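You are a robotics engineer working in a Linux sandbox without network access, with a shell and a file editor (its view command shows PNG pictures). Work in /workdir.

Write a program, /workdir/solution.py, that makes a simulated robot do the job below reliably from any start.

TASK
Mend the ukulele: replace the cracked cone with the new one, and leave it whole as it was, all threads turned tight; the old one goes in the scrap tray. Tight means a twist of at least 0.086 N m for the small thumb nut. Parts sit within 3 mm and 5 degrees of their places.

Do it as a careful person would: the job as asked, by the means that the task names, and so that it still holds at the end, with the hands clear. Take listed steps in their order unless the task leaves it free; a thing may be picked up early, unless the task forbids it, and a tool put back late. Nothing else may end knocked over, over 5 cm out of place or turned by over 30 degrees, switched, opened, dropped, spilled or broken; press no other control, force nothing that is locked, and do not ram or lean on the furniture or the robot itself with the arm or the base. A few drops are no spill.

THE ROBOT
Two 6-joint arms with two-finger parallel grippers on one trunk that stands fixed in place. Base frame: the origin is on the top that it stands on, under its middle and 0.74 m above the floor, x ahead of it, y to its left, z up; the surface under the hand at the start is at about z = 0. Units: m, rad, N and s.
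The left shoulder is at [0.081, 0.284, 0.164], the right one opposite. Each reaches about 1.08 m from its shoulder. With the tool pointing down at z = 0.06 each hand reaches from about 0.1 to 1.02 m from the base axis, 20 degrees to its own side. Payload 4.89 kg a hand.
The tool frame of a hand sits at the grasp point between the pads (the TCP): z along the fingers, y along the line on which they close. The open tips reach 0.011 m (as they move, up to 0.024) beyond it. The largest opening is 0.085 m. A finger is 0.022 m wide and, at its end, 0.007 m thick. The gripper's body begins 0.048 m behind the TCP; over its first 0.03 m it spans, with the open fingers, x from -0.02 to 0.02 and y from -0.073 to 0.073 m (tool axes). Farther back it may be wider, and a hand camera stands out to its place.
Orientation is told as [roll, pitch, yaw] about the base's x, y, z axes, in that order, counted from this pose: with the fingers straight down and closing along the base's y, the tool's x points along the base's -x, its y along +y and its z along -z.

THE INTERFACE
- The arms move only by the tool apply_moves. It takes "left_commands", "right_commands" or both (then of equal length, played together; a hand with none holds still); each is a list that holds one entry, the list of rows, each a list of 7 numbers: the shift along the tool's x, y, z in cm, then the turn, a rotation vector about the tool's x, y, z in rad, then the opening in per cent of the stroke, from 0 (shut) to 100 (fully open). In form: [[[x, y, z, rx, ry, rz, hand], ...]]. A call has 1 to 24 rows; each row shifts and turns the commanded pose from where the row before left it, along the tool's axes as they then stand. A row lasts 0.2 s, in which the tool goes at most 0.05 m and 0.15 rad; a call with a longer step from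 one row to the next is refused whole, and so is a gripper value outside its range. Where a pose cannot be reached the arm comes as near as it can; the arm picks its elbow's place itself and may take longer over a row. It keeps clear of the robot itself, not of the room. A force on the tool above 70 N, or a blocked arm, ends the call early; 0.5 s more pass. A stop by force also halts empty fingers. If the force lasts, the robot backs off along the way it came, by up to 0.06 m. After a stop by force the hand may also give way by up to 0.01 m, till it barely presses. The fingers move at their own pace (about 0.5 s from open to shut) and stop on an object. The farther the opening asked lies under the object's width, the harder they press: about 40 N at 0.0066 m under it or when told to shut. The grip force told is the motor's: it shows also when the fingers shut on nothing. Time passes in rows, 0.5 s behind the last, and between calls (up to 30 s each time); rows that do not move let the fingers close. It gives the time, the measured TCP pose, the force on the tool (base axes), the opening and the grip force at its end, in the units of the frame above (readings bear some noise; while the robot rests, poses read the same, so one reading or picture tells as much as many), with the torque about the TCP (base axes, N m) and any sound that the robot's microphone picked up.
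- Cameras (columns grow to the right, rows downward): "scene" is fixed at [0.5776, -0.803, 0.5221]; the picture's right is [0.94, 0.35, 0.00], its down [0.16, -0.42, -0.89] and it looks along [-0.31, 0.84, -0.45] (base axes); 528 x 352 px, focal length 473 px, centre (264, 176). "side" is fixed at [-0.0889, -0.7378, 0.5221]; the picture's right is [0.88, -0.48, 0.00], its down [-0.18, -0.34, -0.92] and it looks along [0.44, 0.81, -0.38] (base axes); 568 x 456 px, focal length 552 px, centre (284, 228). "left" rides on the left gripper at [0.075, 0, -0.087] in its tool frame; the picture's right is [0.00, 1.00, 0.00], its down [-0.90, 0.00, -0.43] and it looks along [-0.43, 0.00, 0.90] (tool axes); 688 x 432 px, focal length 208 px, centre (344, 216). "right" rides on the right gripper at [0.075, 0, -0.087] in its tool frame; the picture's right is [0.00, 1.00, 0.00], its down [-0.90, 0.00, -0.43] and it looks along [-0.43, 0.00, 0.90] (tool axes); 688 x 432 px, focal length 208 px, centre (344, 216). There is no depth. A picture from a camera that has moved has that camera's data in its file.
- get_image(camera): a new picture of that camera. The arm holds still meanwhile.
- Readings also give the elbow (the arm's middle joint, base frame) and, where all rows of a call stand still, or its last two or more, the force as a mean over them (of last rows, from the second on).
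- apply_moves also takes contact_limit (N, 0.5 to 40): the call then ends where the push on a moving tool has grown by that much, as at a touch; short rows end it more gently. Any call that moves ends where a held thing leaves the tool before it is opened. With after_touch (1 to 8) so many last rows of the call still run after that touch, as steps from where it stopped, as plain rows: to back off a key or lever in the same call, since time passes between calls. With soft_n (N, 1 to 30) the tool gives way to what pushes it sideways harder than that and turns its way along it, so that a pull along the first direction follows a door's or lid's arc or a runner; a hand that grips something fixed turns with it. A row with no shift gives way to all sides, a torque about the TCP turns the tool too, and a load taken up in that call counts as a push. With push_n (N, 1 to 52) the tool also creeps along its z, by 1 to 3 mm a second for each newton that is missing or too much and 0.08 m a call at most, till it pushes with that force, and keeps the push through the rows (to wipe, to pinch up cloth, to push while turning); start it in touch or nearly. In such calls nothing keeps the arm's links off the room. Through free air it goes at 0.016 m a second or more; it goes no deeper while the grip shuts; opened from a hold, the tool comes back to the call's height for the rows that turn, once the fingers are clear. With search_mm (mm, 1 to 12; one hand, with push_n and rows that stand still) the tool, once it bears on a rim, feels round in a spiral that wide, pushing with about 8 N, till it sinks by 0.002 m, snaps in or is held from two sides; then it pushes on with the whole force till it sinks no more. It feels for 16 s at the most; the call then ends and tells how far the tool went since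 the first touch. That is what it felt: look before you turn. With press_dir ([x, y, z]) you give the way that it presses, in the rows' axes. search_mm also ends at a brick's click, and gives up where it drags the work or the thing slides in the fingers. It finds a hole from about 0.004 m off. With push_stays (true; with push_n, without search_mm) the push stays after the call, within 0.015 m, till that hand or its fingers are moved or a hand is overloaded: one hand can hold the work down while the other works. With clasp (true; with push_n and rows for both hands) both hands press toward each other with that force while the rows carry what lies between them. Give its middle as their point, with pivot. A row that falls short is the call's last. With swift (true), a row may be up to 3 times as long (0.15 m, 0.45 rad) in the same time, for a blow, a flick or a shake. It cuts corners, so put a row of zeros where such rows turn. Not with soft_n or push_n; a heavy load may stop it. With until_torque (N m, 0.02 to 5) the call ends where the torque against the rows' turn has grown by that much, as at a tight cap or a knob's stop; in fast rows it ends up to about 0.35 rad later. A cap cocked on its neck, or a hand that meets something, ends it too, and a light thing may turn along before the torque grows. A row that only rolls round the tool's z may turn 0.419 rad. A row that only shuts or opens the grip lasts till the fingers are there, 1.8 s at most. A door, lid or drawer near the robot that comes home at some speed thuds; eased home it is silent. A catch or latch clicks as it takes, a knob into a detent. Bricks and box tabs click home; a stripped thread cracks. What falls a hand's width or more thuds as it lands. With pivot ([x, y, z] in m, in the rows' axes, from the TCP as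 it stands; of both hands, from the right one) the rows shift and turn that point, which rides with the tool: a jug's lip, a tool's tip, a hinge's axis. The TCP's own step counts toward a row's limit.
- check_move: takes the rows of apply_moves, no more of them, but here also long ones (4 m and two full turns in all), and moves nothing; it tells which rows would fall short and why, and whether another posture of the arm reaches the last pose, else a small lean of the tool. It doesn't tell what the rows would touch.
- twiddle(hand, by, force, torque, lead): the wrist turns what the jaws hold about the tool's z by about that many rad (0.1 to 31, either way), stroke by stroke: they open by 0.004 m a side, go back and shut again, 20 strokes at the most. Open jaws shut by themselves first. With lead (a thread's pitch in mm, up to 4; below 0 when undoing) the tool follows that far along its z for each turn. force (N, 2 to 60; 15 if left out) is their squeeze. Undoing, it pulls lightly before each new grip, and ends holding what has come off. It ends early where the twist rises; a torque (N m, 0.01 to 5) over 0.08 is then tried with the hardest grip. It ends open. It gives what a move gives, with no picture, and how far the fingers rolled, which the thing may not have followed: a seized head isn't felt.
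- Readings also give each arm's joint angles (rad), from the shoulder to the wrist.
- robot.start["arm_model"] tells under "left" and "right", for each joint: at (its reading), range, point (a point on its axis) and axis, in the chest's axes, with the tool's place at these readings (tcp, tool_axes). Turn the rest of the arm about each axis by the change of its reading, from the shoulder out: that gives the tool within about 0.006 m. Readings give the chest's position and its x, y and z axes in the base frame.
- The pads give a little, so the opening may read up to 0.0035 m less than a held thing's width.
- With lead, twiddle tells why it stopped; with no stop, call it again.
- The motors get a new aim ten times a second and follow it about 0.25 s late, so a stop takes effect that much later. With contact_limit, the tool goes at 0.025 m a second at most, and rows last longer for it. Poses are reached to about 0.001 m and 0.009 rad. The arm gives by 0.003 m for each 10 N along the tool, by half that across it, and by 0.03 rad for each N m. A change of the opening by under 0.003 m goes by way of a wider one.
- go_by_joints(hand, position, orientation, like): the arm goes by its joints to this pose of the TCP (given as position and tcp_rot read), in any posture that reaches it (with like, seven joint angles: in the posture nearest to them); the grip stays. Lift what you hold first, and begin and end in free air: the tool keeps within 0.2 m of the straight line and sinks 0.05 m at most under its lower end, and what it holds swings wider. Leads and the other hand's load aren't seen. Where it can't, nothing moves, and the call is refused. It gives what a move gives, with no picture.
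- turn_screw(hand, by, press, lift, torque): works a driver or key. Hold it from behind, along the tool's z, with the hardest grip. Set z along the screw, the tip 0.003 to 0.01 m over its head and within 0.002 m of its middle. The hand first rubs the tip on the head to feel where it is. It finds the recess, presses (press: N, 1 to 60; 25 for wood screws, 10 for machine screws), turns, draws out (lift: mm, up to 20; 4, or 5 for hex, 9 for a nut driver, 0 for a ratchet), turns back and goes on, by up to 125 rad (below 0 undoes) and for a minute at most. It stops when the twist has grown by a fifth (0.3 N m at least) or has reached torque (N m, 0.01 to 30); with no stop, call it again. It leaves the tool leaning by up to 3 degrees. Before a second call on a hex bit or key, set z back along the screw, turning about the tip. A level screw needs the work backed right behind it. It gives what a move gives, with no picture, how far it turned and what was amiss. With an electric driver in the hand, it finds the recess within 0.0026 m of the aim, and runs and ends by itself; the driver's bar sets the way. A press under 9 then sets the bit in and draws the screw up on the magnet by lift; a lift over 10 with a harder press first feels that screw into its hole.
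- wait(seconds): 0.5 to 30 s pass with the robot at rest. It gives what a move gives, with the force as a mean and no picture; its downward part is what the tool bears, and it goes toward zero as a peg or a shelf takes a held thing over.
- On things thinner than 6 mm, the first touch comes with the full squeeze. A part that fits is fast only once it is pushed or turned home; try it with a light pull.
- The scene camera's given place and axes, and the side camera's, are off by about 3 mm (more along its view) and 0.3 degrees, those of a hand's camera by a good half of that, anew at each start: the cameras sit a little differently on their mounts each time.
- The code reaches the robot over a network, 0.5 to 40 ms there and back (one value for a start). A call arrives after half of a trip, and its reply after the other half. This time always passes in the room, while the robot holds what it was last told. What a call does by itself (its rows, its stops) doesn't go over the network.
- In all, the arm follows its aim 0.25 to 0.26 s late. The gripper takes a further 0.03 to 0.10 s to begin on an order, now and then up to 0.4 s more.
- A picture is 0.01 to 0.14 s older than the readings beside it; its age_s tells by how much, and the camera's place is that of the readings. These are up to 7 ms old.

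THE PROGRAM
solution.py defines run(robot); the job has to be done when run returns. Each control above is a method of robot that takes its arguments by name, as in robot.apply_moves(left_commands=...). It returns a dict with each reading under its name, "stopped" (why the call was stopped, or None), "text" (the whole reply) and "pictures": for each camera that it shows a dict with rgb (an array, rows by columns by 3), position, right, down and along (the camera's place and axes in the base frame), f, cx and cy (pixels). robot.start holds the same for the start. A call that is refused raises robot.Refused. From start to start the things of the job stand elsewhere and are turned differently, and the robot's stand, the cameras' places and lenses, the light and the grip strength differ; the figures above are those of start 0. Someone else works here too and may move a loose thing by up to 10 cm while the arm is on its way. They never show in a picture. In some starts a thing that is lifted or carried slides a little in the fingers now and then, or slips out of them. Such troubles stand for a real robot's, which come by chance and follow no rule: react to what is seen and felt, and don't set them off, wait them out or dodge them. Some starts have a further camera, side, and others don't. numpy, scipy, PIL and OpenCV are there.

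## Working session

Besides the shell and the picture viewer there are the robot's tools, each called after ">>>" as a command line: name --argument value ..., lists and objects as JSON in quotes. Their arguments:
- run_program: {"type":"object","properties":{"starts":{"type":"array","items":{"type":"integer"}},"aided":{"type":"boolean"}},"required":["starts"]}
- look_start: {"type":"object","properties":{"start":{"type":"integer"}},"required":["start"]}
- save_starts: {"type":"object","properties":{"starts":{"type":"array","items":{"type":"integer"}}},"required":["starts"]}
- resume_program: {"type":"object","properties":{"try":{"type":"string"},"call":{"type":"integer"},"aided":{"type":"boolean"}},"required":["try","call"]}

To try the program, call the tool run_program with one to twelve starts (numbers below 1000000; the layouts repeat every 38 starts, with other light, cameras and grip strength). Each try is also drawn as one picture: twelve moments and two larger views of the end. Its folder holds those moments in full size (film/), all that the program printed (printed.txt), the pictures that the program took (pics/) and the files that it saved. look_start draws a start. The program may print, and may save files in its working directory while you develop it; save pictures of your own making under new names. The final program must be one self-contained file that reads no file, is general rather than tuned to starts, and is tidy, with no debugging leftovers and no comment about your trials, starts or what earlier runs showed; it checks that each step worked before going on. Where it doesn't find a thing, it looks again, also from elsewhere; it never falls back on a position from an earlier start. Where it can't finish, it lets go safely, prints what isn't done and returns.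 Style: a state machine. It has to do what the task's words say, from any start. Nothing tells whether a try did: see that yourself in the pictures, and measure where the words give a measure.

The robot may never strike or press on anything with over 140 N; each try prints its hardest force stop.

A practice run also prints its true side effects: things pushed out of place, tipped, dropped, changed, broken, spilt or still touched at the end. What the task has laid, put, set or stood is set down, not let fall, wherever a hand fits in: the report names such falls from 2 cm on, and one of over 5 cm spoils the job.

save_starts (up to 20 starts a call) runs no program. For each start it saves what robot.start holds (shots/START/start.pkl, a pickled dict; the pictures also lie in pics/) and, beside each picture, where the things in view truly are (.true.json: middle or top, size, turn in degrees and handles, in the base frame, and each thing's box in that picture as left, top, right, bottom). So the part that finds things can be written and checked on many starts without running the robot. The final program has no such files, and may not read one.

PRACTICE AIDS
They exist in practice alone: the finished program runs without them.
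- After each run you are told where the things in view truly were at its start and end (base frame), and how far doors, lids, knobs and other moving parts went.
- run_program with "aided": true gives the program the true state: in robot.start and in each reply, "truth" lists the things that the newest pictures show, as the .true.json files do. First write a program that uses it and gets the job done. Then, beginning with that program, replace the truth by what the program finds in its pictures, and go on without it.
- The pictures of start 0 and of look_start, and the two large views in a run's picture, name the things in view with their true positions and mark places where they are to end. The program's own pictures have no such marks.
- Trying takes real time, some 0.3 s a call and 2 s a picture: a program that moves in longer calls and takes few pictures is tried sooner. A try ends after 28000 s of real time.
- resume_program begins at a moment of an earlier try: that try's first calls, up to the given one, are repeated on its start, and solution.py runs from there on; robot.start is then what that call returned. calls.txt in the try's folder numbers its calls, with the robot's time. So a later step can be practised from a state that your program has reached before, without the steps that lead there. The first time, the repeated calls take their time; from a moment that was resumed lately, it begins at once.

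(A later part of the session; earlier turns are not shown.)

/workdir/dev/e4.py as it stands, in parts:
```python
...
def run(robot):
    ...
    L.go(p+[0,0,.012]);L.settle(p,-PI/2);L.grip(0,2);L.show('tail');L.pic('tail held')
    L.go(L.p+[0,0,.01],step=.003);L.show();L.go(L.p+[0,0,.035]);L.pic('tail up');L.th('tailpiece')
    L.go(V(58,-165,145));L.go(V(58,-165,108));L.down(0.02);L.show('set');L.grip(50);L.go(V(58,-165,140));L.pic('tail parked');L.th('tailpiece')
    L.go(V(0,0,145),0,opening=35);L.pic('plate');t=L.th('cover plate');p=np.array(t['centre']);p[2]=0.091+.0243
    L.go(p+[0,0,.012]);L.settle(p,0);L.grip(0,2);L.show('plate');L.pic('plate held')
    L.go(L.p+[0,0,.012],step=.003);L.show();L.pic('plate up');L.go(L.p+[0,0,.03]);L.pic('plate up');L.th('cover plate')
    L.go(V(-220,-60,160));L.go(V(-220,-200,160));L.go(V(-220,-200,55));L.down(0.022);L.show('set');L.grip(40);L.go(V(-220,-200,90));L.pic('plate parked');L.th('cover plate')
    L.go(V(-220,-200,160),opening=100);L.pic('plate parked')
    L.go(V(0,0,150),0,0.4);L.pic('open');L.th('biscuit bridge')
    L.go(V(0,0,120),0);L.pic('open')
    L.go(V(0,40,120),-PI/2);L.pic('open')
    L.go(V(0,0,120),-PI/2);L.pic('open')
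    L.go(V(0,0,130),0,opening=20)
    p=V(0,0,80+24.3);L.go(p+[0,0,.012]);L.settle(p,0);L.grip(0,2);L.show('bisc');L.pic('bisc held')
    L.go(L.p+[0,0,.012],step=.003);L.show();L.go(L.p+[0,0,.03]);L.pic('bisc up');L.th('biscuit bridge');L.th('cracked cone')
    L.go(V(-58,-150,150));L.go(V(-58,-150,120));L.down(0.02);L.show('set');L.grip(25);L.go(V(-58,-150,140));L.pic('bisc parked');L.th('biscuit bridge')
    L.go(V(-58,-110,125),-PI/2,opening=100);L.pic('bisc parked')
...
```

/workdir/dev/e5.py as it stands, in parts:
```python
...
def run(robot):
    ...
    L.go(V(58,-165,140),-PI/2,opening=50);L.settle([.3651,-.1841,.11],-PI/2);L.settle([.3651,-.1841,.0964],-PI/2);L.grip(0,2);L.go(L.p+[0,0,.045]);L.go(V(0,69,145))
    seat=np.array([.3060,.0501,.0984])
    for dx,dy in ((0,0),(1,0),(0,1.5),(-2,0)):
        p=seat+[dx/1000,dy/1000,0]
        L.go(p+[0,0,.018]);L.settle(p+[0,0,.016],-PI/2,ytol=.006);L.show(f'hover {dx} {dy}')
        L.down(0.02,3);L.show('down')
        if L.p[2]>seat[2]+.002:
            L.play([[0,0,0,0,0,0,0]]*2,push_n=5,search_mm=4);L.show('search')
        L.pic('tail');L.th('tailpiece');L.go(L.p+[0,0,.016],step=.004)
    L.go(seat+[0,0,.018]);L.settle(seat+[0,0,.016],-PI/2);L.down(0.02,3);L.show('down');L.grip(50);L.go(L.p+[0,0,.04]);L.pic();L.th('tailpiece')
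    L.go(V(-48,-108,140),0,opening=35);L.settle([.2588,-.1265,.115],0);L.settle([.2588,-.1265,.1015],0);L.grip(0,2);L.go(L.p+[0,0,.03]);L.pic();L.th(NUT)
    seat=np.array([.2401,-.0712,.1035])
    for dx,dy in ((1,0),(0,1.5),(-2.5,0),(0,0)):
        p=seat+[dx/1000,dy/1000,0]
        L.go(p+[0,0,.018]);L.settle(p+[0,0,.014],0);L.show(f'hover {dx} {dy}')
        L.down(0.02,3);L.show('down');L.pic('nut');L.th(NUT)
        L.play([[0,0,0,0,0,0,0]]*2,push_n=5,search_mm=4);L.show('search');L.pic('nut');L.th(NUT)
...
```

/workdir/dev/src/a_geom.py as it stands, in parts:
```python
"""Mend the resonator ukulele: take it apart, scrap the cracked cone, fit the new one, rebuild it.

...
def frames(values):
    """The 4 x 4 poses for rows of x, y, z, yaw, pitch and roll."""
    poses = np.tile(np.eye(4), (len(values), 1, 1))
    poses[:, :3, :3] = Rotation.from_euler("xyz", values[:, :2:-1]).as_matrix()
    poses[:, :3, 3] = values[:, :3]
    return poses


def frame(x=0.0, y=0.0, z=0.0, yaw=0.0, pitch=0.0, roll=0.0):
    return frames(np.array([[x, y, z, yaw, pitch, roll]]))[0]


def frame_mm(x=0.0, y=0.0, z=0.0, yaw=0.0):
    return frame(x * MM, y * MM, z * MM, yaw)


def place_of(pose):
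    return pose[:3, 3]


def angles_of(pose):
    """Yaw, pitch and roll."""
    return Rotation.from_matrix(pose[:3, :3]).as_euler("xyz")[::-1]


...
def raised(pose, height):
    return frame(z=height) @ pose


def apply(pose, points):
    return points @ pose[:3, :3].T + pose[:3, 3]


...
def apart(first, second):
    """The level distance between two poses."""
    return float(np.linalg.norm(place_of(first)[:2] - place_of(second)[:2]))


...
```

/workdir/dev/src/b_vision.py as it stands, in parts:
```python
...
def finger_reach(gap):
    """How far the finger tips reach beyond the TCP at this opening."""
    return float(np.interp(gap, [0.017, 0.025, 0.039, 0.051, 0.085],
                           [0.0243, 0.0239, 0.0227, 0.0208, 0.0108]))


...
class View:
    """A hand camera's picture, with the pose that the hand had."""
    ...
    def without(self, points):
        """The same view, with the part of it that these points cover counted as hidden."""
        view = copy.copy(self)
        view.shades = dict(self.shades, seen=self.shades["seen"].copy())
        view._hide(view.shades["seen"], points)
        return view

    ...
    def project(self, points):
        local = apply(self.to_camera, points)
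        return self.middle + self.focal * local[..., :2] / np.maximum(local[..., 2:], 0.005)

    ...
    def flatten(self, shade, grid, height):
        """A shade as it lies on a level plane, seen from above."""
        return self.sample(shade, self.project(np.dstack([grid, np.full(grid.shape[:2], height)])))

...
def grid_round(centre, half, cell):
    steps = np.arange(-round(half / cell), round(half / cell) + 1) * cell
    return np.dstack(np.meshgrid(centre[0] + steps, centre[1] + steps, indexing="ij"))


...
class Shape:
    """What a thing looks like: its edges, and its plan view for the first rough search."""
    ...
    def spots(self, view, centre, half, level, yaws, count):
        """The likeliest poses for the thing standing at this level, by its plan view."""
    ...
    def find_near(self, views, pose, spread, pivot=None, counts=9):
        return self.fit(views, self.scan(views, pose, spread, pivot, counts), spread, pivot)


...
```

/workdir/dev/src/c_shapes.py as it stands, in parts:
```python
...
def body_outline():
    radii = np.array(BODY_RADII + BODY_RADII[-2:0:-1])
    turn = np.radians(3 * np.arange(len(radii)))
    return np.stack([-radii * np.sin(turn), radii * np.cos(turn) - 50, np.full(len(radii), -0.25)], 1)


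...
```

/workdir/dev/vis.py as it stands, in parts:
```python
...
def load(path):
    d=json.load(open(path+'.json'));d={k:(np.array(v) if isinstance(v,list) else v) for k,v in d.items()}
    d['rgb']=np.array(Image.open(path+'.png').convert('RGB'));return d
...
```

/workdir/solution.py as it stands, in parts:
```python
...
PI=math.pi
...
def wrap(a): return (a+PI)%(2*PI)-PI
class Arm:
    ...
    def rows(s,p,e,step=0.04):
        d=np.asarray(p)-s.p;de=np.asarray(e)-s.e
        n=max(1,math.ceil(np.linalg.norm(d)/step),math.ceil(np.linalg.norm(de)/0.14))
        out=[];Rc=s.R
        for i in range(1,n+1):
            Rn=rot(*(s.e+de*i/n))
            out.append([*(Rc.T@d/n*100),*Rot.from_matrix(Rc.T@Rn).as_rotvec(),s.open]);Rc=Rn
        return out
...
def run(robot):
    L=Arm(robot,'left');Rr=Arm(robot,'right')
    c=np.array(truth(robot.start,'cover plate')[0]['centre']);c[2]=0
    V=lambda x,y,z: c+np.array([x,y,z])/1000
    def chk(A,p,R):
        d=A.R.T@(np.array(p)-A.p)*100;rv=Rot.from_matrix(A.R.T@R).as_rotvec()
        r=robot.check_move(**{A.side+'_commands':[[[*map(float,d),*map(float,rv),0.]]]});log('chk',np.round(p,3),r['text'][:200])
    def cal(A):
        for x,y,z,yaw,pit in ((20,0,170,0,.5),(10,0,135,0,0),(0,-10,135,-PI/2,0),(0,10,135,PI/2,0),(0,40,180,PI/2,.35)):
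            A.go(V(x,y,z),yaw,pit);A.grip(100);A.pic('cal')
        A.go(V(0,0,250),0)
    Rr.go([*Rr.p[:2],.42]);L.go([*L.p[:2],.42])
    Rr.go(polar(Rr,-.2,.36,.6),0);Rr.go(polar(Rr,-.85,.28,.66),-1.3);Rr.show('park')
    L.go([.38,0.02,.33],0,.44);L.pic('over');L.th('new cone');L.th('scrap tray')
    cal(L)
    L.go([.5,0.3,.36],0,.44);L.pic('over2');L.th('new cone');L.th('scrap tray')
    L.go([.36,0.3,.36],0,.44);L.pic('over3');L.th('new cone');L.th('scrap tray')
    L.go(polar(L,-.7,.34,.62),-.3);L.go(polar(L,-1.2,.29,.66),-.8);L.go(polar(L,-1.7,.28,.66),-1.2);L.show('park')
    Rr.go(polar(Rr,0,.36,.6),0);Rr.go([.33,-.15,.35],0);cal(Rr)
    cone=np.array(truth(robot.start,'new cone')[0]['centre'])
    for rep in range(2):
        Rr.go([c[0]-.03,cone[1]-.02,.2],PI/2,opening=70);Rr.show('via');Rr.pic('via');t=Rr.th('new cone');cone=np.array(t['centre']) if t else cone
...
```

View /tmp/a.png

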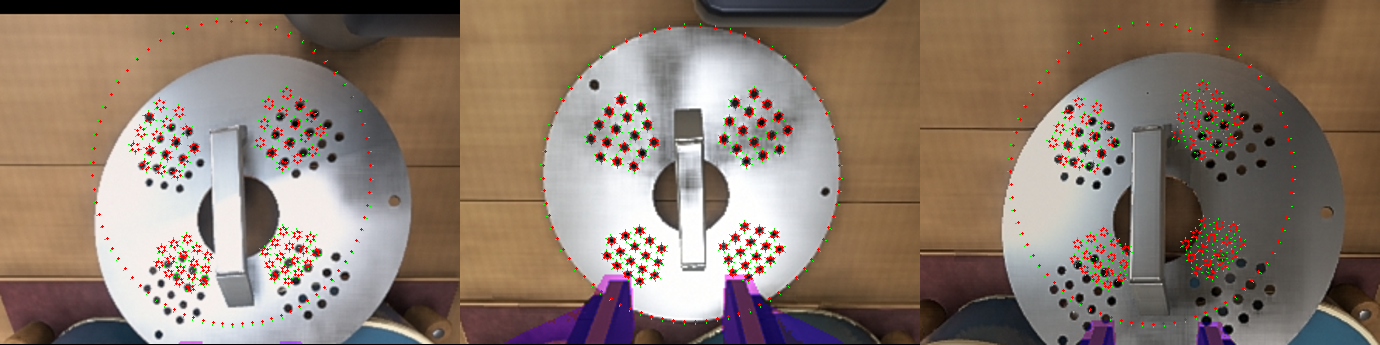

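```bash
cd /workdir; cat > dev/src/d_arm.py <<'EOF'


# ---------------------------------------------------------------- the arms

class Trouble(Exception):
    """A step did not work out; it may be tried again."""


class Arm:
    """One arm with its gripper and its hand camera."""

    STROKE = 0.085
    REST_ROUTES = {     # bearing from the arm's foot, distance from it, height and yaw of the hand
        "left": [(-0.7, 0.34, 0.62, -0.3), (-1.2, 0.29, 0.66, -0.8), (-1.7, 0.28, 0.66, -1.2)],
        "right": [(-0.2, 0.36, 0.60, 0.0), (-0.85, 0.28, 0.66, -1.3)],
    }

    def __init__(self, robot, side):
        self.robot, self.side = robot, side
        self.read(robot.start)
        self.opening = self.STROKE
        self.resting = False
        self.calibrated = False
        self.foot = np.add(robot.start["chest position"], robot.start["arm_model"][side]["point"][0])[:2]
        picture = robot.start["pictures"][side]
        camera = np.eye(4)
        camera[:3] = np.stack([picture[key] for key in ("right", "down", "along", "position")], axis=1)
        self.mount = inverse(self.pose) @ camera

    def read(self, reply):
        roll, pitch, yaw = reply[self.side + "_tcp_rot"]
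        joints = reply[self.side + "_joint angles"]
        wound = (joints[6] - joints[0]) * (1 if self.side == "left" else -1)
        self.angles = np.array([wound + wrap(yaw - wound), pitch, roll])
        self.pose = frame(*reply[self.side + "_position"], *self.angles)
        self.gap = reply[self.side + "_finger_gap"]
        return reply

    def look(self):
        picture = self.robot.get_image(camera=self.side)["pictures"][self.side]
        return View(picture, self.pose, self.mount, self.gap)

    def _row(self, start, end):
        change = inverse(start) @ end
        turn = Rotation.from_matrix(change[:3, :3]).as_rotvec()
        row = [*(place_of(change) * TOOL_AXES * 100), *(turn * TOOL_AXES), self.opening / self.STROKE * 100]
        return [float(value) for value in row]

    def _rows_to(self, target, step, share=1.0):
        """Rows along the straight line, with the wrist winding the way that has room."""
        angles = angles_of(target)
        angles[0] = wrap(angles[0] - 0.9) + 0.9
        start = np.concatenate([place_of(self.pose), self.angles])
        way = (np.concatenate([place_of(target), angles]) - start) * share
        count = max(1, math.ceil(np.linalg.norm(way[:3]) / step), math.ceil(np.abs(way[3:]).sum() / 0.14))
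        poses = frames(start + np.linspace(0, 1, count + 1)[:, None] * way)
        return [self._row(first, second) for first, second in zip(poses, poses[1:])]

    def _play(self, rows, **options):
        """Runs the rows. Tells whether a touch that was asked for ended them."""
        for first in range(0, len(rows), 24):
            commands = {self.side + "_commands": [rows[first:first + 24]]}
            stopped = self.read(self.robot.apply_moves(**commands, **options))["stopped"]
            if stopped and "left the tool" in stopped:
                raise Trouble("the part left the fingers")
            if stopped and not options:
                raise Trouble("the arm was stopped on its way")
            if stopped:
                return True
        return False

    def _stand(self, count=1, **options):
        return self._play([self._row(self.pose, self.pose)] * count, **options)

    def misses(self, target):
        """The distance and the angle by which the hand is off a pose."""
        change = inverse(target) @ self.pose
        return np.linalg.norm(place_of(change)), Rotation.from_matrix(change[:3, :3]).magnitude()

    def reaches(self, target):
        commands = {self.side + "_commands": [self._rows_to(target, 0.1)[:24]]}
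        return not any("fall short" in key for key in self.robot.check_move(**commands))

    def move(self, target, step=0.04):
        self._play(self._rows_to(target, step))
        distance, angle = self.misses(target)
        if distance > 0.012 or angle > 0.08:
            raise Trouble(f"the {self.side} arm cannot get there")

    def settle(self, target, within=0.35 * MM):
        """Works off the small error that friction leaves after a move."""
        for _ in range(10):
            distance, angle = self.misses(target)
            if apart(self.pose, target) < within and distance < 3 * within and angle < 20 * within:
                break
            self._play(self._rows_to(target, 0.02, 1.0 if distance > 2 * MM else 0.7))

    def feel_to(self, target, force=3.0, step=MM):
        """Goes slowly toward a pose. Tells whether it touched something."""
        return self._play(self._rows_to(target, step), contact_limit=force)

    def wriggle(self, width_mm):
        """Presses a held part lightly and feels round for the hole or stud under it."""
        self._stand(2, push_n=5, search_mm=width_mm)

    def open_to(self, width):
        if width != self.opening:
            self.opening = min(width, self.STROKE)
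            self._stand()

    def shut(self):
        self.opening = 0.0
        self._stand(2)

    def twiddle(self, turn, force, torque):
        """Turns a nut along its thread, tightening if turn is above 0. Gives the reply."""
        reply = self.read(self.robot.twiddle(hand=self.side, by=turn, force=force, torque=torque,
                                             lead=math.copysign(THREAD_PITCH_MM, turn)))
        self.opening = 0.0 if "come off" in (reply["stopped"] or "") else self.gap
        return reply

    def rise_to(self, height, step=0.04):
        if self.pose[2, 3] < height - 2 * MM:
            self.move(raised(self.pose, height - self.pose[2, 3]), step)

    def _rest_route(self):
        return [frame(*(self.foot + far * np.array([math.cos(bearing), math.sin(bearing)])), height, yaw)
                for bearing, far, height, yaw in self.REST_ROUTES[self.side]]

    def rest(self):
        """Folds the arm up, out of the other one's way."""
        if not self.resting:
            self.rise_to(HIGH)
            for pose in self._rest_route():
                self.move(pose)
            self.resting = True

    def wake(self, over):
        """Brings the hand high over a place."""
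        if self.resting:
            for pose in self._rest_route()[-2::-1]:
                self.move(pose)
            self.resting = False
        self.rise_to(HIGH)
        self.move(frame(over[0], over[1], HIGH))
EOF
cat > dev/src/e_job.py <<'EOF'


# ---------------------------------------------------------------- the parts

THREAD_PITCH_MM = 0.7
TIGHTENING_TORQUE = 0.13
HIGH = 0.40                 # a height of the hand that clears everything on the table
CLEAR = 0.14                # one that clears the ukulele and the parts
LEVEL = np.array([MM, MM, 0, 0.01, 0, 0])       # how a thing that stands level can be off
AHEAD = np.array([0.35, 0.0])                   # the middle of the work space


class Part:
    """A piece of the ukulele and what is known of it. Lengths are given in mm."""

    def __init__(self, name, shape, seat, grasp, width, period=None, shelf=None,
                 headroom=16, carry=25, search=3, sink=0):
        self.name, self.shape = name, shape
        self.seat = frame_mm(*seat)                     # its place in the ukulele's frame
        self.shelf = shelf and frame_mm(*shelf)         # where it waits on the ukulele's top
        self.grasp = frame_mm(*grasp)                   # the hand's pose in its own frame
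        self.width = width * MM                         # between the pads
        self.period = period                            # the turn after which it looks the same
        self.headroom = headroom * MM                   # lift that frees it from its seat
        self.carry = carry * MM                         # height over the top at which it travels
        self.search = search                            # how far to feel round for its seat
        self.sink = sink * MM                           # the way that its thread draws it down
        self.pose = None                                # where it was seen last
        self.held = None                                # its pose in the hand's frame
        self.mounted = False                            # whether it sits in its place
        self.done = False                               # whether the present stage is through with it

    def freedom(self, spread_mm):
        return LEVEL * spread_mm * [1, 1, 1, self.period is not None, 1, 1]


def ukulele_parts():
    def nut(name, seat, shelf, grasp_height, carry):
        return Part(name, NUT, seat, (0, 0, grasp_height), 18, shelf=shelf,
                    headroom=9, carry=carry, search=2.5, sink=4)

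    nuts = [nut("tail nut", (0, 84, 5), (0, -114), 34.8, 34),
            nut("far nut", (66, -52, 2), (48, -108), 28.3, 18),
            nut("near nut", (-66, -52, 2), (-48, -108), 28.3, 18)]
    tailpiece = Part("tailpiece", TAILPIECE, (0, 84, 2), (0, -15, 23.3, -PI / 2), 34, 2 * PI, (58, -150),
                     headroom=14, carry=34)
    plate = Part("cover plate", PLATE, (0, 0, 0), (0, 0, 42.3), 16, 2 * PI, headroom=17, carry=28)
    biscuit = Part("biscuit bridge", BISCUIT, (0, 0, -7), (0, 0, 38.3), 4, PI, (-58, -150),
                   headroom=9, carry=22)
    old_cone = Part("cracked cone", OLD_CONE, (0, 0, -28), (0, 0, 43.6), 40, headroom=31, carry=26)
    new_cone = Part("new cone", NEW_CONE, (0, 0, -28), (0, 0, 43.6), 40, headroom=31, carry=26)
    return nuts, tailpiece, plate, biscuit, old_cone, new_cone


# ---------------------------------------------------------------- the work bench

class Bench:
    """Finds the things on the table, and picks, carries and places the parts."""

    def __init__(self, robot):
        self.left, self.right = Arm(robot, "left"), Arm(robot, "right")
        self.arm = None             # the arm at work
        self.load = None            # the part in its hand
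        self.body = None            # the ukulele's pose
        self.tray = None
        self.nuts, self.tailpiece, self.plate, self.biscuit, self.old_cone, self.new_cone = ukulele_parts()

    # ---- moving about

    def use(self, arm):
        if self.arm is not arm:
            other = self.right if arm is self.left else self.left
            arm.rise_to(HIGH)
            other.rest()
            arm.wake(AHEAD if self.body is None else place_of(self.body))
            self.arm = arm
        if not arm.calibrated:
            self.calibrate()

    def gate(self):
        """The free point between the ukulele and the table on its left."""
        return place_of(self.body)[:2] + [0.0, 0.23]

    def beyond_gate(self, pose):
        return pose[1, 3] > self.body[1, 3] + 0.14

    def go_over(self, target):
        """Takes the empty hand to a pose from above."""
        arm = self.arm
        if apart(arm.pose, target) > 15 * MM or arm.misses(target)[1] > 0.2:
            arm.rise_to(CLEAR)
            height = max(CLEAR, target[2, 3])
            if self.beyond_gate(arm.pose) != self.beyond_gate(target):
                arm.move(frame(*self.gate(), max(height, arm.pose[2, 3]), *angles_of(target)))
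            if arm.pose[2, 3] > height + 0.03 or target[2, 3] < height - 5 * MM:
                arm.move(raised(target, max(height, min(arm.pose[2, 3], height + 0.03)) - target[2, 3]))
        arm.move(target)

    def vantages(self):
        """Poses from which the camera looks straight down on much of the table."""
        places = [(0.38, 0.02), (0.36, 0.30), (0.52, 0.30), (0.34, -0.16)]
        if self.arm is self.right:
            places = [(0.33, 0.18), (0.33, 0.0), (0.20, 0.15), (0.33, -0.18)]
        return [frame(x, y, 0.35, 0.0, 0.44) for x, y in places]

    def overviews(self):
        for vantage in self.vantages():
            self.arm.open_to(Arm.STROKE)
            self.arm.rise_to(vantage[2, 3])
            self.arm.move(vantage)
            yield self.arm.look()

    # ---- the ukulele

    def body_shape(self):
        return BODY if self.plate.mounted or self.body is None else OPEN_BODY

    def find_body(self):
        for view in self.overviews():
            for guess in BODY.spots(view, place_of(view.hand), 0.35, TOP_HEIGHT, np.arange(48) * PI / 24, 2):
                pose, score = BODY.find_near([view], guess, LEVEL * 9)
                if score > 0.45:
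                    self.body = pose
                    return
        raise Trouble("the ukulele was not found")

    def calibrate(self):
        if self.body is None:
            self.find_body()
        arm, views = self.arm, []
        arm.open_to(Arm.STROKE)
        for x, y, z, yaw, pitch in ((20, 0, 100, 0, 0.5), (10, 80, 67, 0, 0), (10, -110, 67, 0, 0),
                                    (0, -120, 67, -PI / 2, 0), (0, -50, 107, PI / 2, 0.35), (0, 40, 67, PI / 2, 0)):
            arm.move(frame(*place_of(self.body @ frame_mm(x, y, z)), yaw, pitch))
            views.append(arm.look())
        rough = BODY.find_near(views[:1], self.body, LEVEL * 9)[0]
        mount, pose, score = calibrate(views, self.body_shape(), rough, arm.mount)
        if score < 0.45:
            self.body = None
            raise Trouble("the hand camera could not be calibrated")
        arm.mount, arm.calibrated, self.body = mount, True, pose

    def follow_body(self, view):
        """The ukulele lies loose in its cradle, so it is measured anew before each step."""
        if self.load:
            view = view.without(apply(view.hand @ self.load.held, self.load.shape.points))
        for spread in (4, 12):
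            pose, score = self.body_shape().find_near([view], self.body, LEVEL * spread * [1, 1, 1, 0.5, 1, 1])
            if score > 0.45:
                self.body = pose
                return
        raise Trouble("the ukulele is not where it was")

    def on_body(self, pose):
        x, y, _ = place_of(inverse(self.body) @ pose) / MM
        return cv2.pointPolygonTest(body_outline()[:, :2].astype(np.float32), (x, y), False) > 0

    # ---- finding parts

    def grasp_of(self, part, pose):
        """The hand's pose for a part at this pose, with the wrist the easy way round."""
        if part.period is None:
            pose = pose @ frame(yaw=self.easy_yaw() - angles_of(pose)[0])
        grasp = pose @ part.grasp
        if abs(wrap(angles_of(grasp)[0] - self.easy_yaw())) > PI / 2 + 0.3:
            grasp = grasp @ frame(yaw=PI)
        return grasp

    def easy_yaw(self):
        return 0.0 if self.arm is self.left else PI / 2

    def inspect(self, part, guess, spread=9):
        """Looks at a place from close above. Gives the part's pose if it stands there."""
        self.arm.open_to(part.width + 0.03)
        self.go_over(raised(self.grasp_of(part, guess), max(0.032, part.headroom + 0.02)))
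        view = self.arm.look()
        if self.on_body(guess):
            self.follow_body(view)
        pose, score = part.shape.find_near([view], guess, part.freedom(spread), counts=13)
        return pose if score > 0.55 else None

    def candidates(self, part, view):
        """The places in a picture where the part may stand, the likeliest first."""
        count = 1 if part.period is None else round(part.period / 0.26)
        yaws = angles_of(part.pose if part.pose is not None else self.body)[0] + np.arange(count) * 0.26
        others = [nut.pose for nut in self.nuts if nut is not part and nut.pose is not None]
        found = []
        for level in (TOP_HEIGHT, 0.0):
            for guess in part.shape.spots(view, place_of(view.hand), 0.45, level, yaws, 5):
                taken = part in self.nuts and any(apart(guess, other) < 12 * MM for other in others)
                if self.on_body(guess) == (level > 0) and not taken:
                    found.append(part.shape.find_near([view], guess, part.freedom(8)))
        return [pose for pose, score in sorted(found, key=lambda entry: -entry[1]) if score > 0.35][:2]

    def find(self, part):
        """Finds a part where it was last, else anywhere on the table."""
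        pose = self.inspect(part, self.body @ part.seat if part.mounted else part.pose)
        if pose is None:
            for view in self.overviews():
                guesses = self.candidates(part, view)
                pose = next((seen for seen in map(lambda g: self.inspect(part, g), guesses) if seen is not None), None)
                if pose is not None:
                    break
        if pose is None:
            raise Trouble(f"the {part.name} was not found")
        part.pose = pose
        return pose

    def find_tray(self, views):
        for view in views:
            for guess in TRAY.spots(view, place_of(view.hand), 0.45, 0.0, np.arange(12) * PI / 24, 2):
                pose, score = TRAY.find_near([view], guess, LEVEL * 8)
                if score > 0.45:
                    self.tray = pose
                    return
        raise Trouble("the scrap tray was not found")

    def free_place(self, radius):
        """A bare place on the table, on the left of the ukulele, that the left hand reaches."""
        grid = grid_round(self.gate(), 0.5, 5 * MM)
        bare = np.zeros(grid.shape[:2], np.uint8)
        for number, view in enumerate(self.overviews()):
            bare |= view.flatten("wood", grid, 0.0) * view.flatten("seen", grid, 0.0) > 0.5
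            whole = cv2.morphologyEx(bare, cv2.MORPH_CLOSE, np.ones((3, 3)))
            room = cv2.distanceTransform(whole, cv2.DIST_L2, 5) * 5 * MM - radius
            reach = np.linalg.norm(grid - self.left.foot, axis=2)
            way = np.linalg.norm(grid - self.gate(), axis=2)
            merit = np.minimum(room, 0.04) - 0.06 * way
            merit[(room < 0.012) | (reach < 0.28) | (reach > 0.7) | (grid[..., 1] < self.gate()[1])] = -1
            if number >= 2 and merit.max() > -1:
                return frame(*grid[np.unravel_index(merit.argmax(), merit.shape)], 0.0, angles_of(self.body)[0])
        raise Trouble("there is no free place on the table")

    # ---- handling parts

    def pick(self, part):
        arm = self.arm
        pose = self.find(part)
        grasp = self.grasp_of(part, pose)
        arm.open_to(part.width + 0.016)
        if arm.feel_to(raised(grasp, 0.016), 6.0, 5 * MM):
            raise Trouble(f"something is in the way of the {part.name}")
        again, score = part.shape.find_near([arm.look()], pose, part.freedom(4))
        if score < 0.45 or apart(again, pose) > 2.5 * MM:
            raise Trouble(f"the {part.name} has been moved")
        grasp = self.grasp_of(part, again)
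        arm.settle(raised(grasp, 0.016), 0.7 * MM)
        sunk = finger_reach(part.width) - finger_reach(arm.opening)
        if arm.feel_to(grasp, 5.0, 3 * MM) and arm.misses(grasp)[0] > 2 * MM + sunk:
            raise Trouble(f"the fingers did not get round the {part.name}")
        arm.settle(grasp, 0.5 * MM)
        arm.shut()
        if abs(arm.gap - part.width) > 3.5 * MM or arm.gap < part.width / 2:
            raise Trouble(f"the fingers missed the {part.name}")
        self.take(part, again)

    def take(self, part, near):
        """Notes how a part sits in the fingers, which have just shut on it where it stands."""
        pose, score = part.shape.find_near([self.arm.look()], near, part.freedom(2))
        part.pose = pose if score > 0.4 else near
        part.held = inverse(self.arm.pose) @ part.pose
        if part.period is None:
            part.held = part.held @ frame(yaw=-angles_of(part.held)[0])
        self.load = part

    def check_hold(self, view=None):
        """Makes sure that the load is still in the fingers. Tells whether it has slid in them."""
        arm, part = self.arm, self.load
        if arm.gap < part.width * 0.6:
            raise Trouble(f"the {part.name} left the fingers")
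        view = view or arm.look()
        before = arm.pose @ part.held
        pads = arm.pose @ frame(z=4 * MM - finger_reach(arm.gap))
        now, score = part.shape.find_near([view], before, [6 * MM, 0, 6 * MM, 0, 0.25, 0], pads, counts=11)
        pixels = [view.project(apply(pose, part.shape.points)) for pose in (before, now)]
        slid = (np.linalg.norm(pixels[1] - pixels[0], axis=1).mean() > 1.0
                and score > part.shape.score(view, before) + 0.1)
        if slid:
            part.held = inverse(arm.pose) @ now
        return slid

    def hand_for(self, pose):
        """The hand's pose that brings the load to this one."""
        part = self.load
        if part.period is None:
            pose = frame(*place_of(pose), self.easy_yaw())
        elif part.period == PI:
            turn = wrap(angles_of(pose @ inverse(part.held))[0] - self.easy_yaw(), PI)
            pose = frame(*place_of(pose), self.easy_yaw() + turn + angles_of(part.held)[0])
        return pose @ inverse(part.held)

    def carry(self, goal, headroom):
        """Takes the load, as low as it can go, to a little over a goal."""
        arm, part = self.arm, self.load
        yaw = angles_of(goal)[0]
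        high, low = TOP_HEIGHT + part.carry, 0.048
        start = arm.pose @ part.held
        outside = [self.beyond_gate(start), self.beyond_gate(goal)]
        first, last = (low if beyond else high for beyond in outside)
        arm.rise_to(arm.pose[2, 3] + first - start[2, 3], 0.008)
        self.check_hold()
        stops = [frame(*self.gate(), first, yaw), frame(*self.gate(), last, yaw)] if first != last else []
        for stop in stops + [frame(*place_of(goal)[:2], last, yaw)]:
            arm.move(self.hand_for(stop), 0.018)
            part.pose = frame(*place_of(stop)[:2], TOP_HEIGHT if self.on_body(stop) else 0.0, yaw)
        if last > goal[2, 3] + headroom + 2 * MM:
            self.check_hold()
            if arm.feel_to(self.hand_for(raised(goal, headroom)), 4.0, 5 * MM):
                raise Trouble(f"something is in the way of the {part.name}")

    def lower(self, goal, step=MM):
        """Lowers the load till it bears. Gives the height at which it stays over the goal."""
        target = self.hand_for(goal)
        self.arm.feel_to(raised(target, -4 * MM), step=step)
        return self.arm.pose[2, 3] - target[2, 3]

    def let_go(self):
        arm, part = self.arm, self.load
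        part.pose = arm.pose @ part.held
        arm.open_to(part.width + 0.014)
        self.load = None
        arm.move(raised(arm.pose, 0.025), 0.01)

    def set_down(self, goal):
        part = self.load
        self.carry(goal, 8 * MM)
        if self.lower(goal) > 5 * MM:
            raise Trouble(f"the place for the {part.name} is not free")
        self.let_go()
        part.pose = frame(*place_of(part.pose)[:2], goal[2, 3], angles_of(part.pose)[0])
        self.find(part)

    def seat(self):
        """Lowers the load into its place in the ukulele, and keeps hold of it."""
        arm, part = self.arm, self.load
        self.carry(self.body @ raised(part.seat, part.sink), part.headroom)
        for attempt in range(4):
            view = arm.look()
            self.check_hold(view)
            self.follow_body(view)
            goal = self.body @ raised(part.seat, part.sink)
            arm.settle(self.hand_for(raised(goal, part.headroom)))
            height = self.lower(goal)
            if height > 1.5 * MM and attempt > 0:
                arm.wriggle(part.search)
                height = arm.pose[2, 3] - self.hand_for(goal)[2, 3]
            if height < 1.5 * MM:
                return
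            arm.rise_to(self.hand_for(raised(goal, part.headroom))[2, 3], 0.005)
        raise Trouble(f"the {part.name} does not go into its place")

    def sits(self, part):
        """Looks whether a part sits in its place."""
        pose = self.inspect(part, self.body @ part.seat, 4)
        if pose is None:
            return False
        part.pose = pose
        seat = self.body @ part.seat
        turn = wrap(angles_of(pose)[0] - angles_of(seat)[0], part.period) if part.period else 0.0
        return apart(pose, seat) < 2.5 * MM and abs(turn) < 0.07


# ---------------------------------------------------------------- the job

class State(enum.Enum):
    SURVEY = "find the ukulele, the tray and the new cone"
    UNSCREW = "take off the thumb nuts"
    STRIP = "take off the tailpiece, the cover plate and the biscuit bridge"
    SCRAP = "put the cracked cone in the scrap tray"
    REBUILD = "fit the new cone, the biscuit bridge, the cover plate and the tailpiece"
    SCREW = "fit and tighten the thumb nuts"
    CHECK = "check the ukulele"
    DONE = "done"


class Job(Bench):
    """The state machine. Each state does one step, checks it and names the state that follows."""

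    TRIES = 6

    def run(self):
        steps = {State.SURVEY: self.survey, State.UNSCREW: self.unscrew, State.STRIP: self.strip,
                 State.SCRAP: self.scrap, State.REBUILD: self.rebuild, State.SCREW: self.screw,
                 State.CHECK: self.check}
        state, failures = State.SURVEY, 0
        while state is not State.DONE and failures < self.TRIES:
            try:
                state, failures = steps[state](), 0
            except (Trouble, self.left.robot.Refused) as trouble:
                print(f"While trying to {state.value}: {trouble}.")
                failures += 1
                self.recover()
        self.withdraw()
        if state is State.DONE:
            print("The ukulele is mended.")
        else:
            states = list(State)
            print("Not done: " + "; ".join(rest.value for rest in states[states.index(state):-1]) + ".")

    def recover(self):
        """Brings the hand to a safe state: empty or holding its load, and free of the work."""
        arm, part = self.arm, self.load
        if part and arm.gap < part.width * 0.6:
            self.load = None
        if arm and not self.load:
            arm.open_to(max(arm.gap + 0.01, arm.opening))
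            arm.rise_to(CLEAR, 0.015)

    def withdraw(self):
        if self.load:
            self.arm.feel_to(raised(self.arm.pose, -0.15), step=3 * MM)
            self.let_go()
        for arm in (self.left, self.right):
            arm.rise_to(HIGH)

    def survey(self):
        self.use(self.left)
        self.plate.mounted = True
        for part in (*self.nuts, self.tailpiece, self.biscuit, self.old_cone):
            part.mounted = True
        for view in self.overviews():
            for pose in self.candidates(self.new_cone, view)[:1]:
                self.new_cone.pose = pose
            if self.new_cone.pose is not None:
                break
        else:
            raise Trouble("the new cone was not found")
        self.find_tray(self.overviews())
        return State.UNSCREW

    def unscrew(self):
        nut = next((nut for nut in self.nuts if not nut.done), None)
        if nut is None:
            return State.STRIP
        if nut.mounted:
            self.undo_nut(nut)
        elif not self.load:
            self.pick(nut)
        self.set_down(self.body @ nut.shelf)
        nut.done = True
        return State.UNSCREW

    def straddle(self, nut, height):
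        """Puts the open fingers round a nut that is this high on its stud."""
        arm = self.arm
        grasp = self.grasp_of(nut, self.body @ raised(nut.seat, height))
        arm.open_to(nut.width + 0.012)
        self.go_over(raised(grasp, 0.02))
        self.follow_body(arm.look())
        grasp = self.grasp_of(nut, self.body @ raised(nut.seat, height))
        arm.settle(raised(grasp, 0.02), 0.7 * MM)
        if arm.feel_to(grasp, 5.0, 3 * MM) and arm.misses(grasp)[0] > 3 * MM:
            raise Trouble(f"the fingers did not get round the {nut.name}")
        arm.settle(grasp)

    def undo_nut(self, nut):
        arm = self.arm
        self.straddle(nut, 0.0)
        for _ in range(5):
            if "come off" in (arm.twiddle(-25, 30, 0.3)["stopped"] or ""):
                break
        else:
            raise Trouble(f"the {nut.name} does not come off")
        nut.mounted, nut.pose, nut.held = False, self.body @ nut.seat, inverse(nut.grasp)
        self.load = nut

    def strip(self):
        part = next((part for part in (self.tailpiece, self.plate, self.biscuit) if not part.done), None)
        if part is None:
            return State.SCRAP
        if not self.load:
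            self.spot = self.free_place(0.092) if part.shelf is None else None
            self.pick(part)
            part.mounted = False
        self.set_down(self.spot if part.shelf is None else self.body @ part.shelf)
        part.done = True
        return State.STRIP

    def scrap(self):
        cone = self.old_cone
        if not self.load:
            self.pick(cone)
            cone.mounted = False
        for _ in range(3):
            goal = raised(self.tray, 4 * MM)
            self.carry(goal, 0.044)
            view = self.arm.look()
            pose, score = TRAY.find_near([view.without(apply(view.hand @ cone.held, cone.shape.points))],
                                         self.tray, LEVEL * 8)
            if score > 0.4:
                self.tray = pose
                break
            self.arm.rise_to(0.2, 0.018)
            self.arm.move(self.hand_for(frame(*self.gate(), 0.16)), 0.018)
            self.find_tray([self.arm.look()])
        goal = raised(self.tray, 4 * MM)
        self.arm.settle(self.hand_for(raised(goal, 0.044)), MM)
        if self.arm.feel_to(self.hand_for(raised(goal, 8 * MM)), 3.0, 3 * MM) or self.lower(goal) > 5 * MM:
            raise Trouble("the cracked cone does not go into the tray")
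        self.let_go()
        if self.inspect(cone, goal, 14) is None:
            raise Trouble("the cracked cone is not in the tray")
        for part in (*self.nuts, self.tailpiece, self.plate, self.biscuit):
            part.done = False
        return State.REBUILD

    def rebuild(self):
        order = (self.new_cone, self.biscuit, self.plate, self.tailpiece)
        part = next((part for part in order if not part.done), None)
        if part is None:
            return State.SCREW
        if not self.load:
            near_left_foot = np.linalg.norm(place_of(part.pose)[:2] - self.left.foot) < 0.275
            self.use(self.right if near_left_foot else self.left)
            self.pick(part)
        self.seat()
        self.let_go()
        part.mounted = True
        if not self.sits(part):
            raise Trouble(f"the {part.name} does not sit in its place")
        part.done = True
        return State.REBUILD

    def screw(self):
        nut = next((nut for nut in self.nuts[::-1] if not nut.done), None)
        if nut is None:
            return State.CHECK
        arm = self.arm
        if not nut.mounted:
            if not self.load:
                self.pick(nut)
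            self.seat()
            self.load, nut.mounted = None, True
            arm.twiddle(20, 15, TIGHTENING_TORQUE)
        for _ in range(4):
            self.straddle(nut, 2 * MM)
            if "rose" in (arm.twiddle(25, 15, TIGHTENING_TORQUE)["stopped"] or ""):
                break
        else:
            raise Trouble(f"the {nut.name} does not get tight")
        arm.move(raised(arm.pose, 0.025), 0.01)
        if not self.sits(nut):
            raise Trouble(f"the {nut.name} does not sit in its place")
        nut.done = True
        return State.SCREW

    def check(self):
        for part in (self.plate, self.tailpiece):
            if not self.sits(part):
                raise Trouble(f"the {part.name} does not sit in its place")
        return State.DONE


def run(robot):
    Job(robot).run()
EOF
cat > dev/hook.py <<'EOF'


# ======================= practice hook (not part of the final program)
import pickle as _pk, traceback as _tb, functools as _ft
_S={'n':0,'clock':0,'depth':0,'truth':None,'calls':0,'job':None}
def _log(*a):
    with open('log.txt','a') as f: print(f"[{_S['clock']:.0f} c{_S['calls']}]"+' '*_S['depth'],*a,file=f)
def _f(x):
    if isinstance(x,np.ndarray) and x.shape==(4,4): return '<%.1f %.1f %.1f|%.1f %.1f %.1f>'%(*(x[:3,3]*1000),*np.degrees(angles_of(x)))
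    if isinstance(x,Part): return x.name
    if isinstance(x,Arm): return x.side
    if isinstance(x,(View,dict)): return '.'
    if isinstance(x,(tuple,list)): return '('+' '.join(_f(y) for y in x)+')'
    if isinstance(x,(float,np.floating)): return '%.4f'%x
    return str(x)[:40]
def _tr(name,near):
    name='small thumb nut' if name.endswith('nut') else name
    c=[t for t in (_S['truth'] or []) if t['name']==name and 'centre' in t]
    if not c or near is None: return ''
    t=min(c,key=lambda t:np.linalg.norm(np.array(t['centre'][:2])-near[:2,3]))
    return 'TRUE(%d %d f%d y%d t%d)'%(round(t['centre'][0]*1000),round(t['centre'][1]*1000),round(t['foot_top_z'][0]*1000),(t['yaw']+270)%360-180,t['tilt'])
def _wrap(cls,name,after=None):
    fn=getattr(cls,name)
    @_ft.wraps(fn)
    def w(self,*a,**k):
        if after is None: _log('>',name,*map(_f,a))
        _S['depth']+=1
        try: r=fn(self,*a,**k)
        except Trouble as e:
            if not hasattr(e,'seen'): e.seen=1;_log('!! TROUBLE',name,e)
            raise
        finally: _S['depth']-=1
        if after is not None: _log(name,*map(_f,a),'->',_f(r),after(self))
        return r
    setattr(cls,name,w)
_read=Arm.read
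def _read2(self,reply):
    _S['clock']=reply['clock'];_S['truth']=reply.get('truth',_S['truth']);self.reply=reply;r=_read(self,reply);j=_S['job']
    if j is not None:
        _S['calls']+=1
        st=reply['stopped']
        if st and 'as much as was asked' not in st: _log('STOP',st[:160])
        if j.load is not None and _S['truth']: _log('   ~',_f(self.pose@j.load.held),_tr(j.load.name,self.pose),'gap%.1f'%(self.gap*1000))
    return r
Arm.read=_read2
def _look(self):
    rep=self.robot.get_image(camera=self.side);p=dict(rep['pictures'][self.side]);_S['truth']=rep.get('truth');_S['n']+=1;_S['calls']+=1;j=_S['job']
    p.update(hand=self.pose,mount=self.mount,gap=self.gap,truth=_S['truth'],side=self.side,body=j.body,load=j.load and (j.load.name,j.load.held))
    _pk.dump(p,open(f"p{_S['n']:03d}.pkl",'wb'));_log('pic',_S['n'],_f(self.pose))
    return View(p,self.pose,self.mount,self.gap)
Arm.look=_look
_names={id(v):k for k,v in list(globals().items()) if isinstance(v,Shape)}
_fn=Shape.find_near
def _fn2(self,views,pose,*a,**k):
    r=_fn(self,views,pose,*a,**k);n=_names.get(id(self),'?')
    _log('  see',n,_f(r[0]),'s%.2f'%r[1],_tr({'NUT':'nut','TAILPIECE':'tailpiece','PLATE':'cover plate','BISCUIT':'biscuit bridge','OLD_CONE':'cracked cone','NEW_CONE':'new cone','TRAY':'scrap tray'}.get(n,'?'),r[0]));return r
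Shape.find_near=_fn2
_st=lambda a:_f(a.pose)+' F'+str(a.reply[a.side+'_wrist_force'])+' gap%.1f'%(a.gap*1000)
for _n in ('settle','feel_to','wriggle','shut'): _wrap(Arm,_n,_st)
_wrap(Arm,'twiddle',lambda a:_st(a)+' rolled %s T%s'%(a.reply.get('fingers rolled'),a.reply[a.side+'_wrist_torque']))
for _n in ('check_hold','lower','sits','free_place','take'): _wrap(Job,_n,lambda j:(_f(j.load.held) if j.load else ''))
_wrap(Job,'calibrate',lambda j:_f(j.body))
for _n in ('use','pick','find','carry','let_go','set_down','seat','recover'): _wrap(Job,_n)
def _state(name):
    fn=getattr(Job,name)
    def w(self):
        snap={k:v for k,v in self.__dict__.items()};rb=self.left.robot
        self.left.robot=self.right.robot=None
        try: _pk.dump(_plain(self),open(f"snap{_S['calls']:04d}.pkl",'wb'))
        finally: self.left.robot=self.right.robot=rb
        _log('=====',name);return fn(self)
    setattr(Job,name,w)
def _plain(j):
    parts=[*j.nuts,j.tailpiece,j.plate,j.biscuit,j.old_cone,j.new_cone]
    return dict(parts=[{k:v for k,v in p.__dict__.items() if k in('pose','held','mounted','done')} for p in parts],arms=[{k:a.__dict__[k] for k in('mount','calibrated','resting','opening')} for a in(j.left,j.right)],arm=j.arm and j.arm.side,load=j.load and j.load.name,body=j.body,tray=j.tray)
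for _n in ('survey','unscrew','strip','scrap','rebuild','screw','check'): _state(_n)
def run(robot):
    try:
        j=Job(robot);_S['job']=j;j.run()
    except Exception:
        _log(_tb.format_exc());print(_tb.format_exc()[-600:])
EOF
cat > dev/mk.sh <<'EOF'
#!/bin/bash
cd /workdir; cat dev/src/[a-e]_*.py "$@" > solution.py; python -c "import ast;ast.parse(open('/workdir/solution.py').read())" && python -c "exec(open('/workdir/solution.py').read())" && wc -l solution.py
EOF
chmod +x dev/mk.sh; dev/mk.sh dev/hook.py
```

```text
1228 solution.py
```

```bash
cd /workdir; python - <<'EOF'
s=open('dev/src/d_arm.py').read()
s=s.replace('''    def look(self):
        picture =''','''    def look(self):
        if self.hurried:
            self._stand()
        picture =''')
s=s.replace('''        self.calibrated = False
''','''        self.calibrated = False
        self.hurried = False        # whether the last move was fast enough to leave a sway
''')
s=s.replace('''        for first in range(0, len(rows), 24):
''','''        self.hurried = np.linalg.norm(rows[-1][:3]) > 0.6 or np.linalg.norm(rows[-1][3:6]) > 0.03
        for first in range(0, len(rows), 24):
''')
open('dev/src/d_arm.py','w').write(s)
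s=open('dev/hook.py').read()
s=s.replace('''def _look(self):
''','''def _look(self):
    if self.hurried:
        b=self.pose;self._stand();_log('   sway %.2f mm %.1f mrad'%tuple(1000*x for x in self.misses(b)))
''')
open('dev/hook.py','w').write(s)
EOF
dev/mk.sh dev/hook.py
```

```text
1234 solution.py
```

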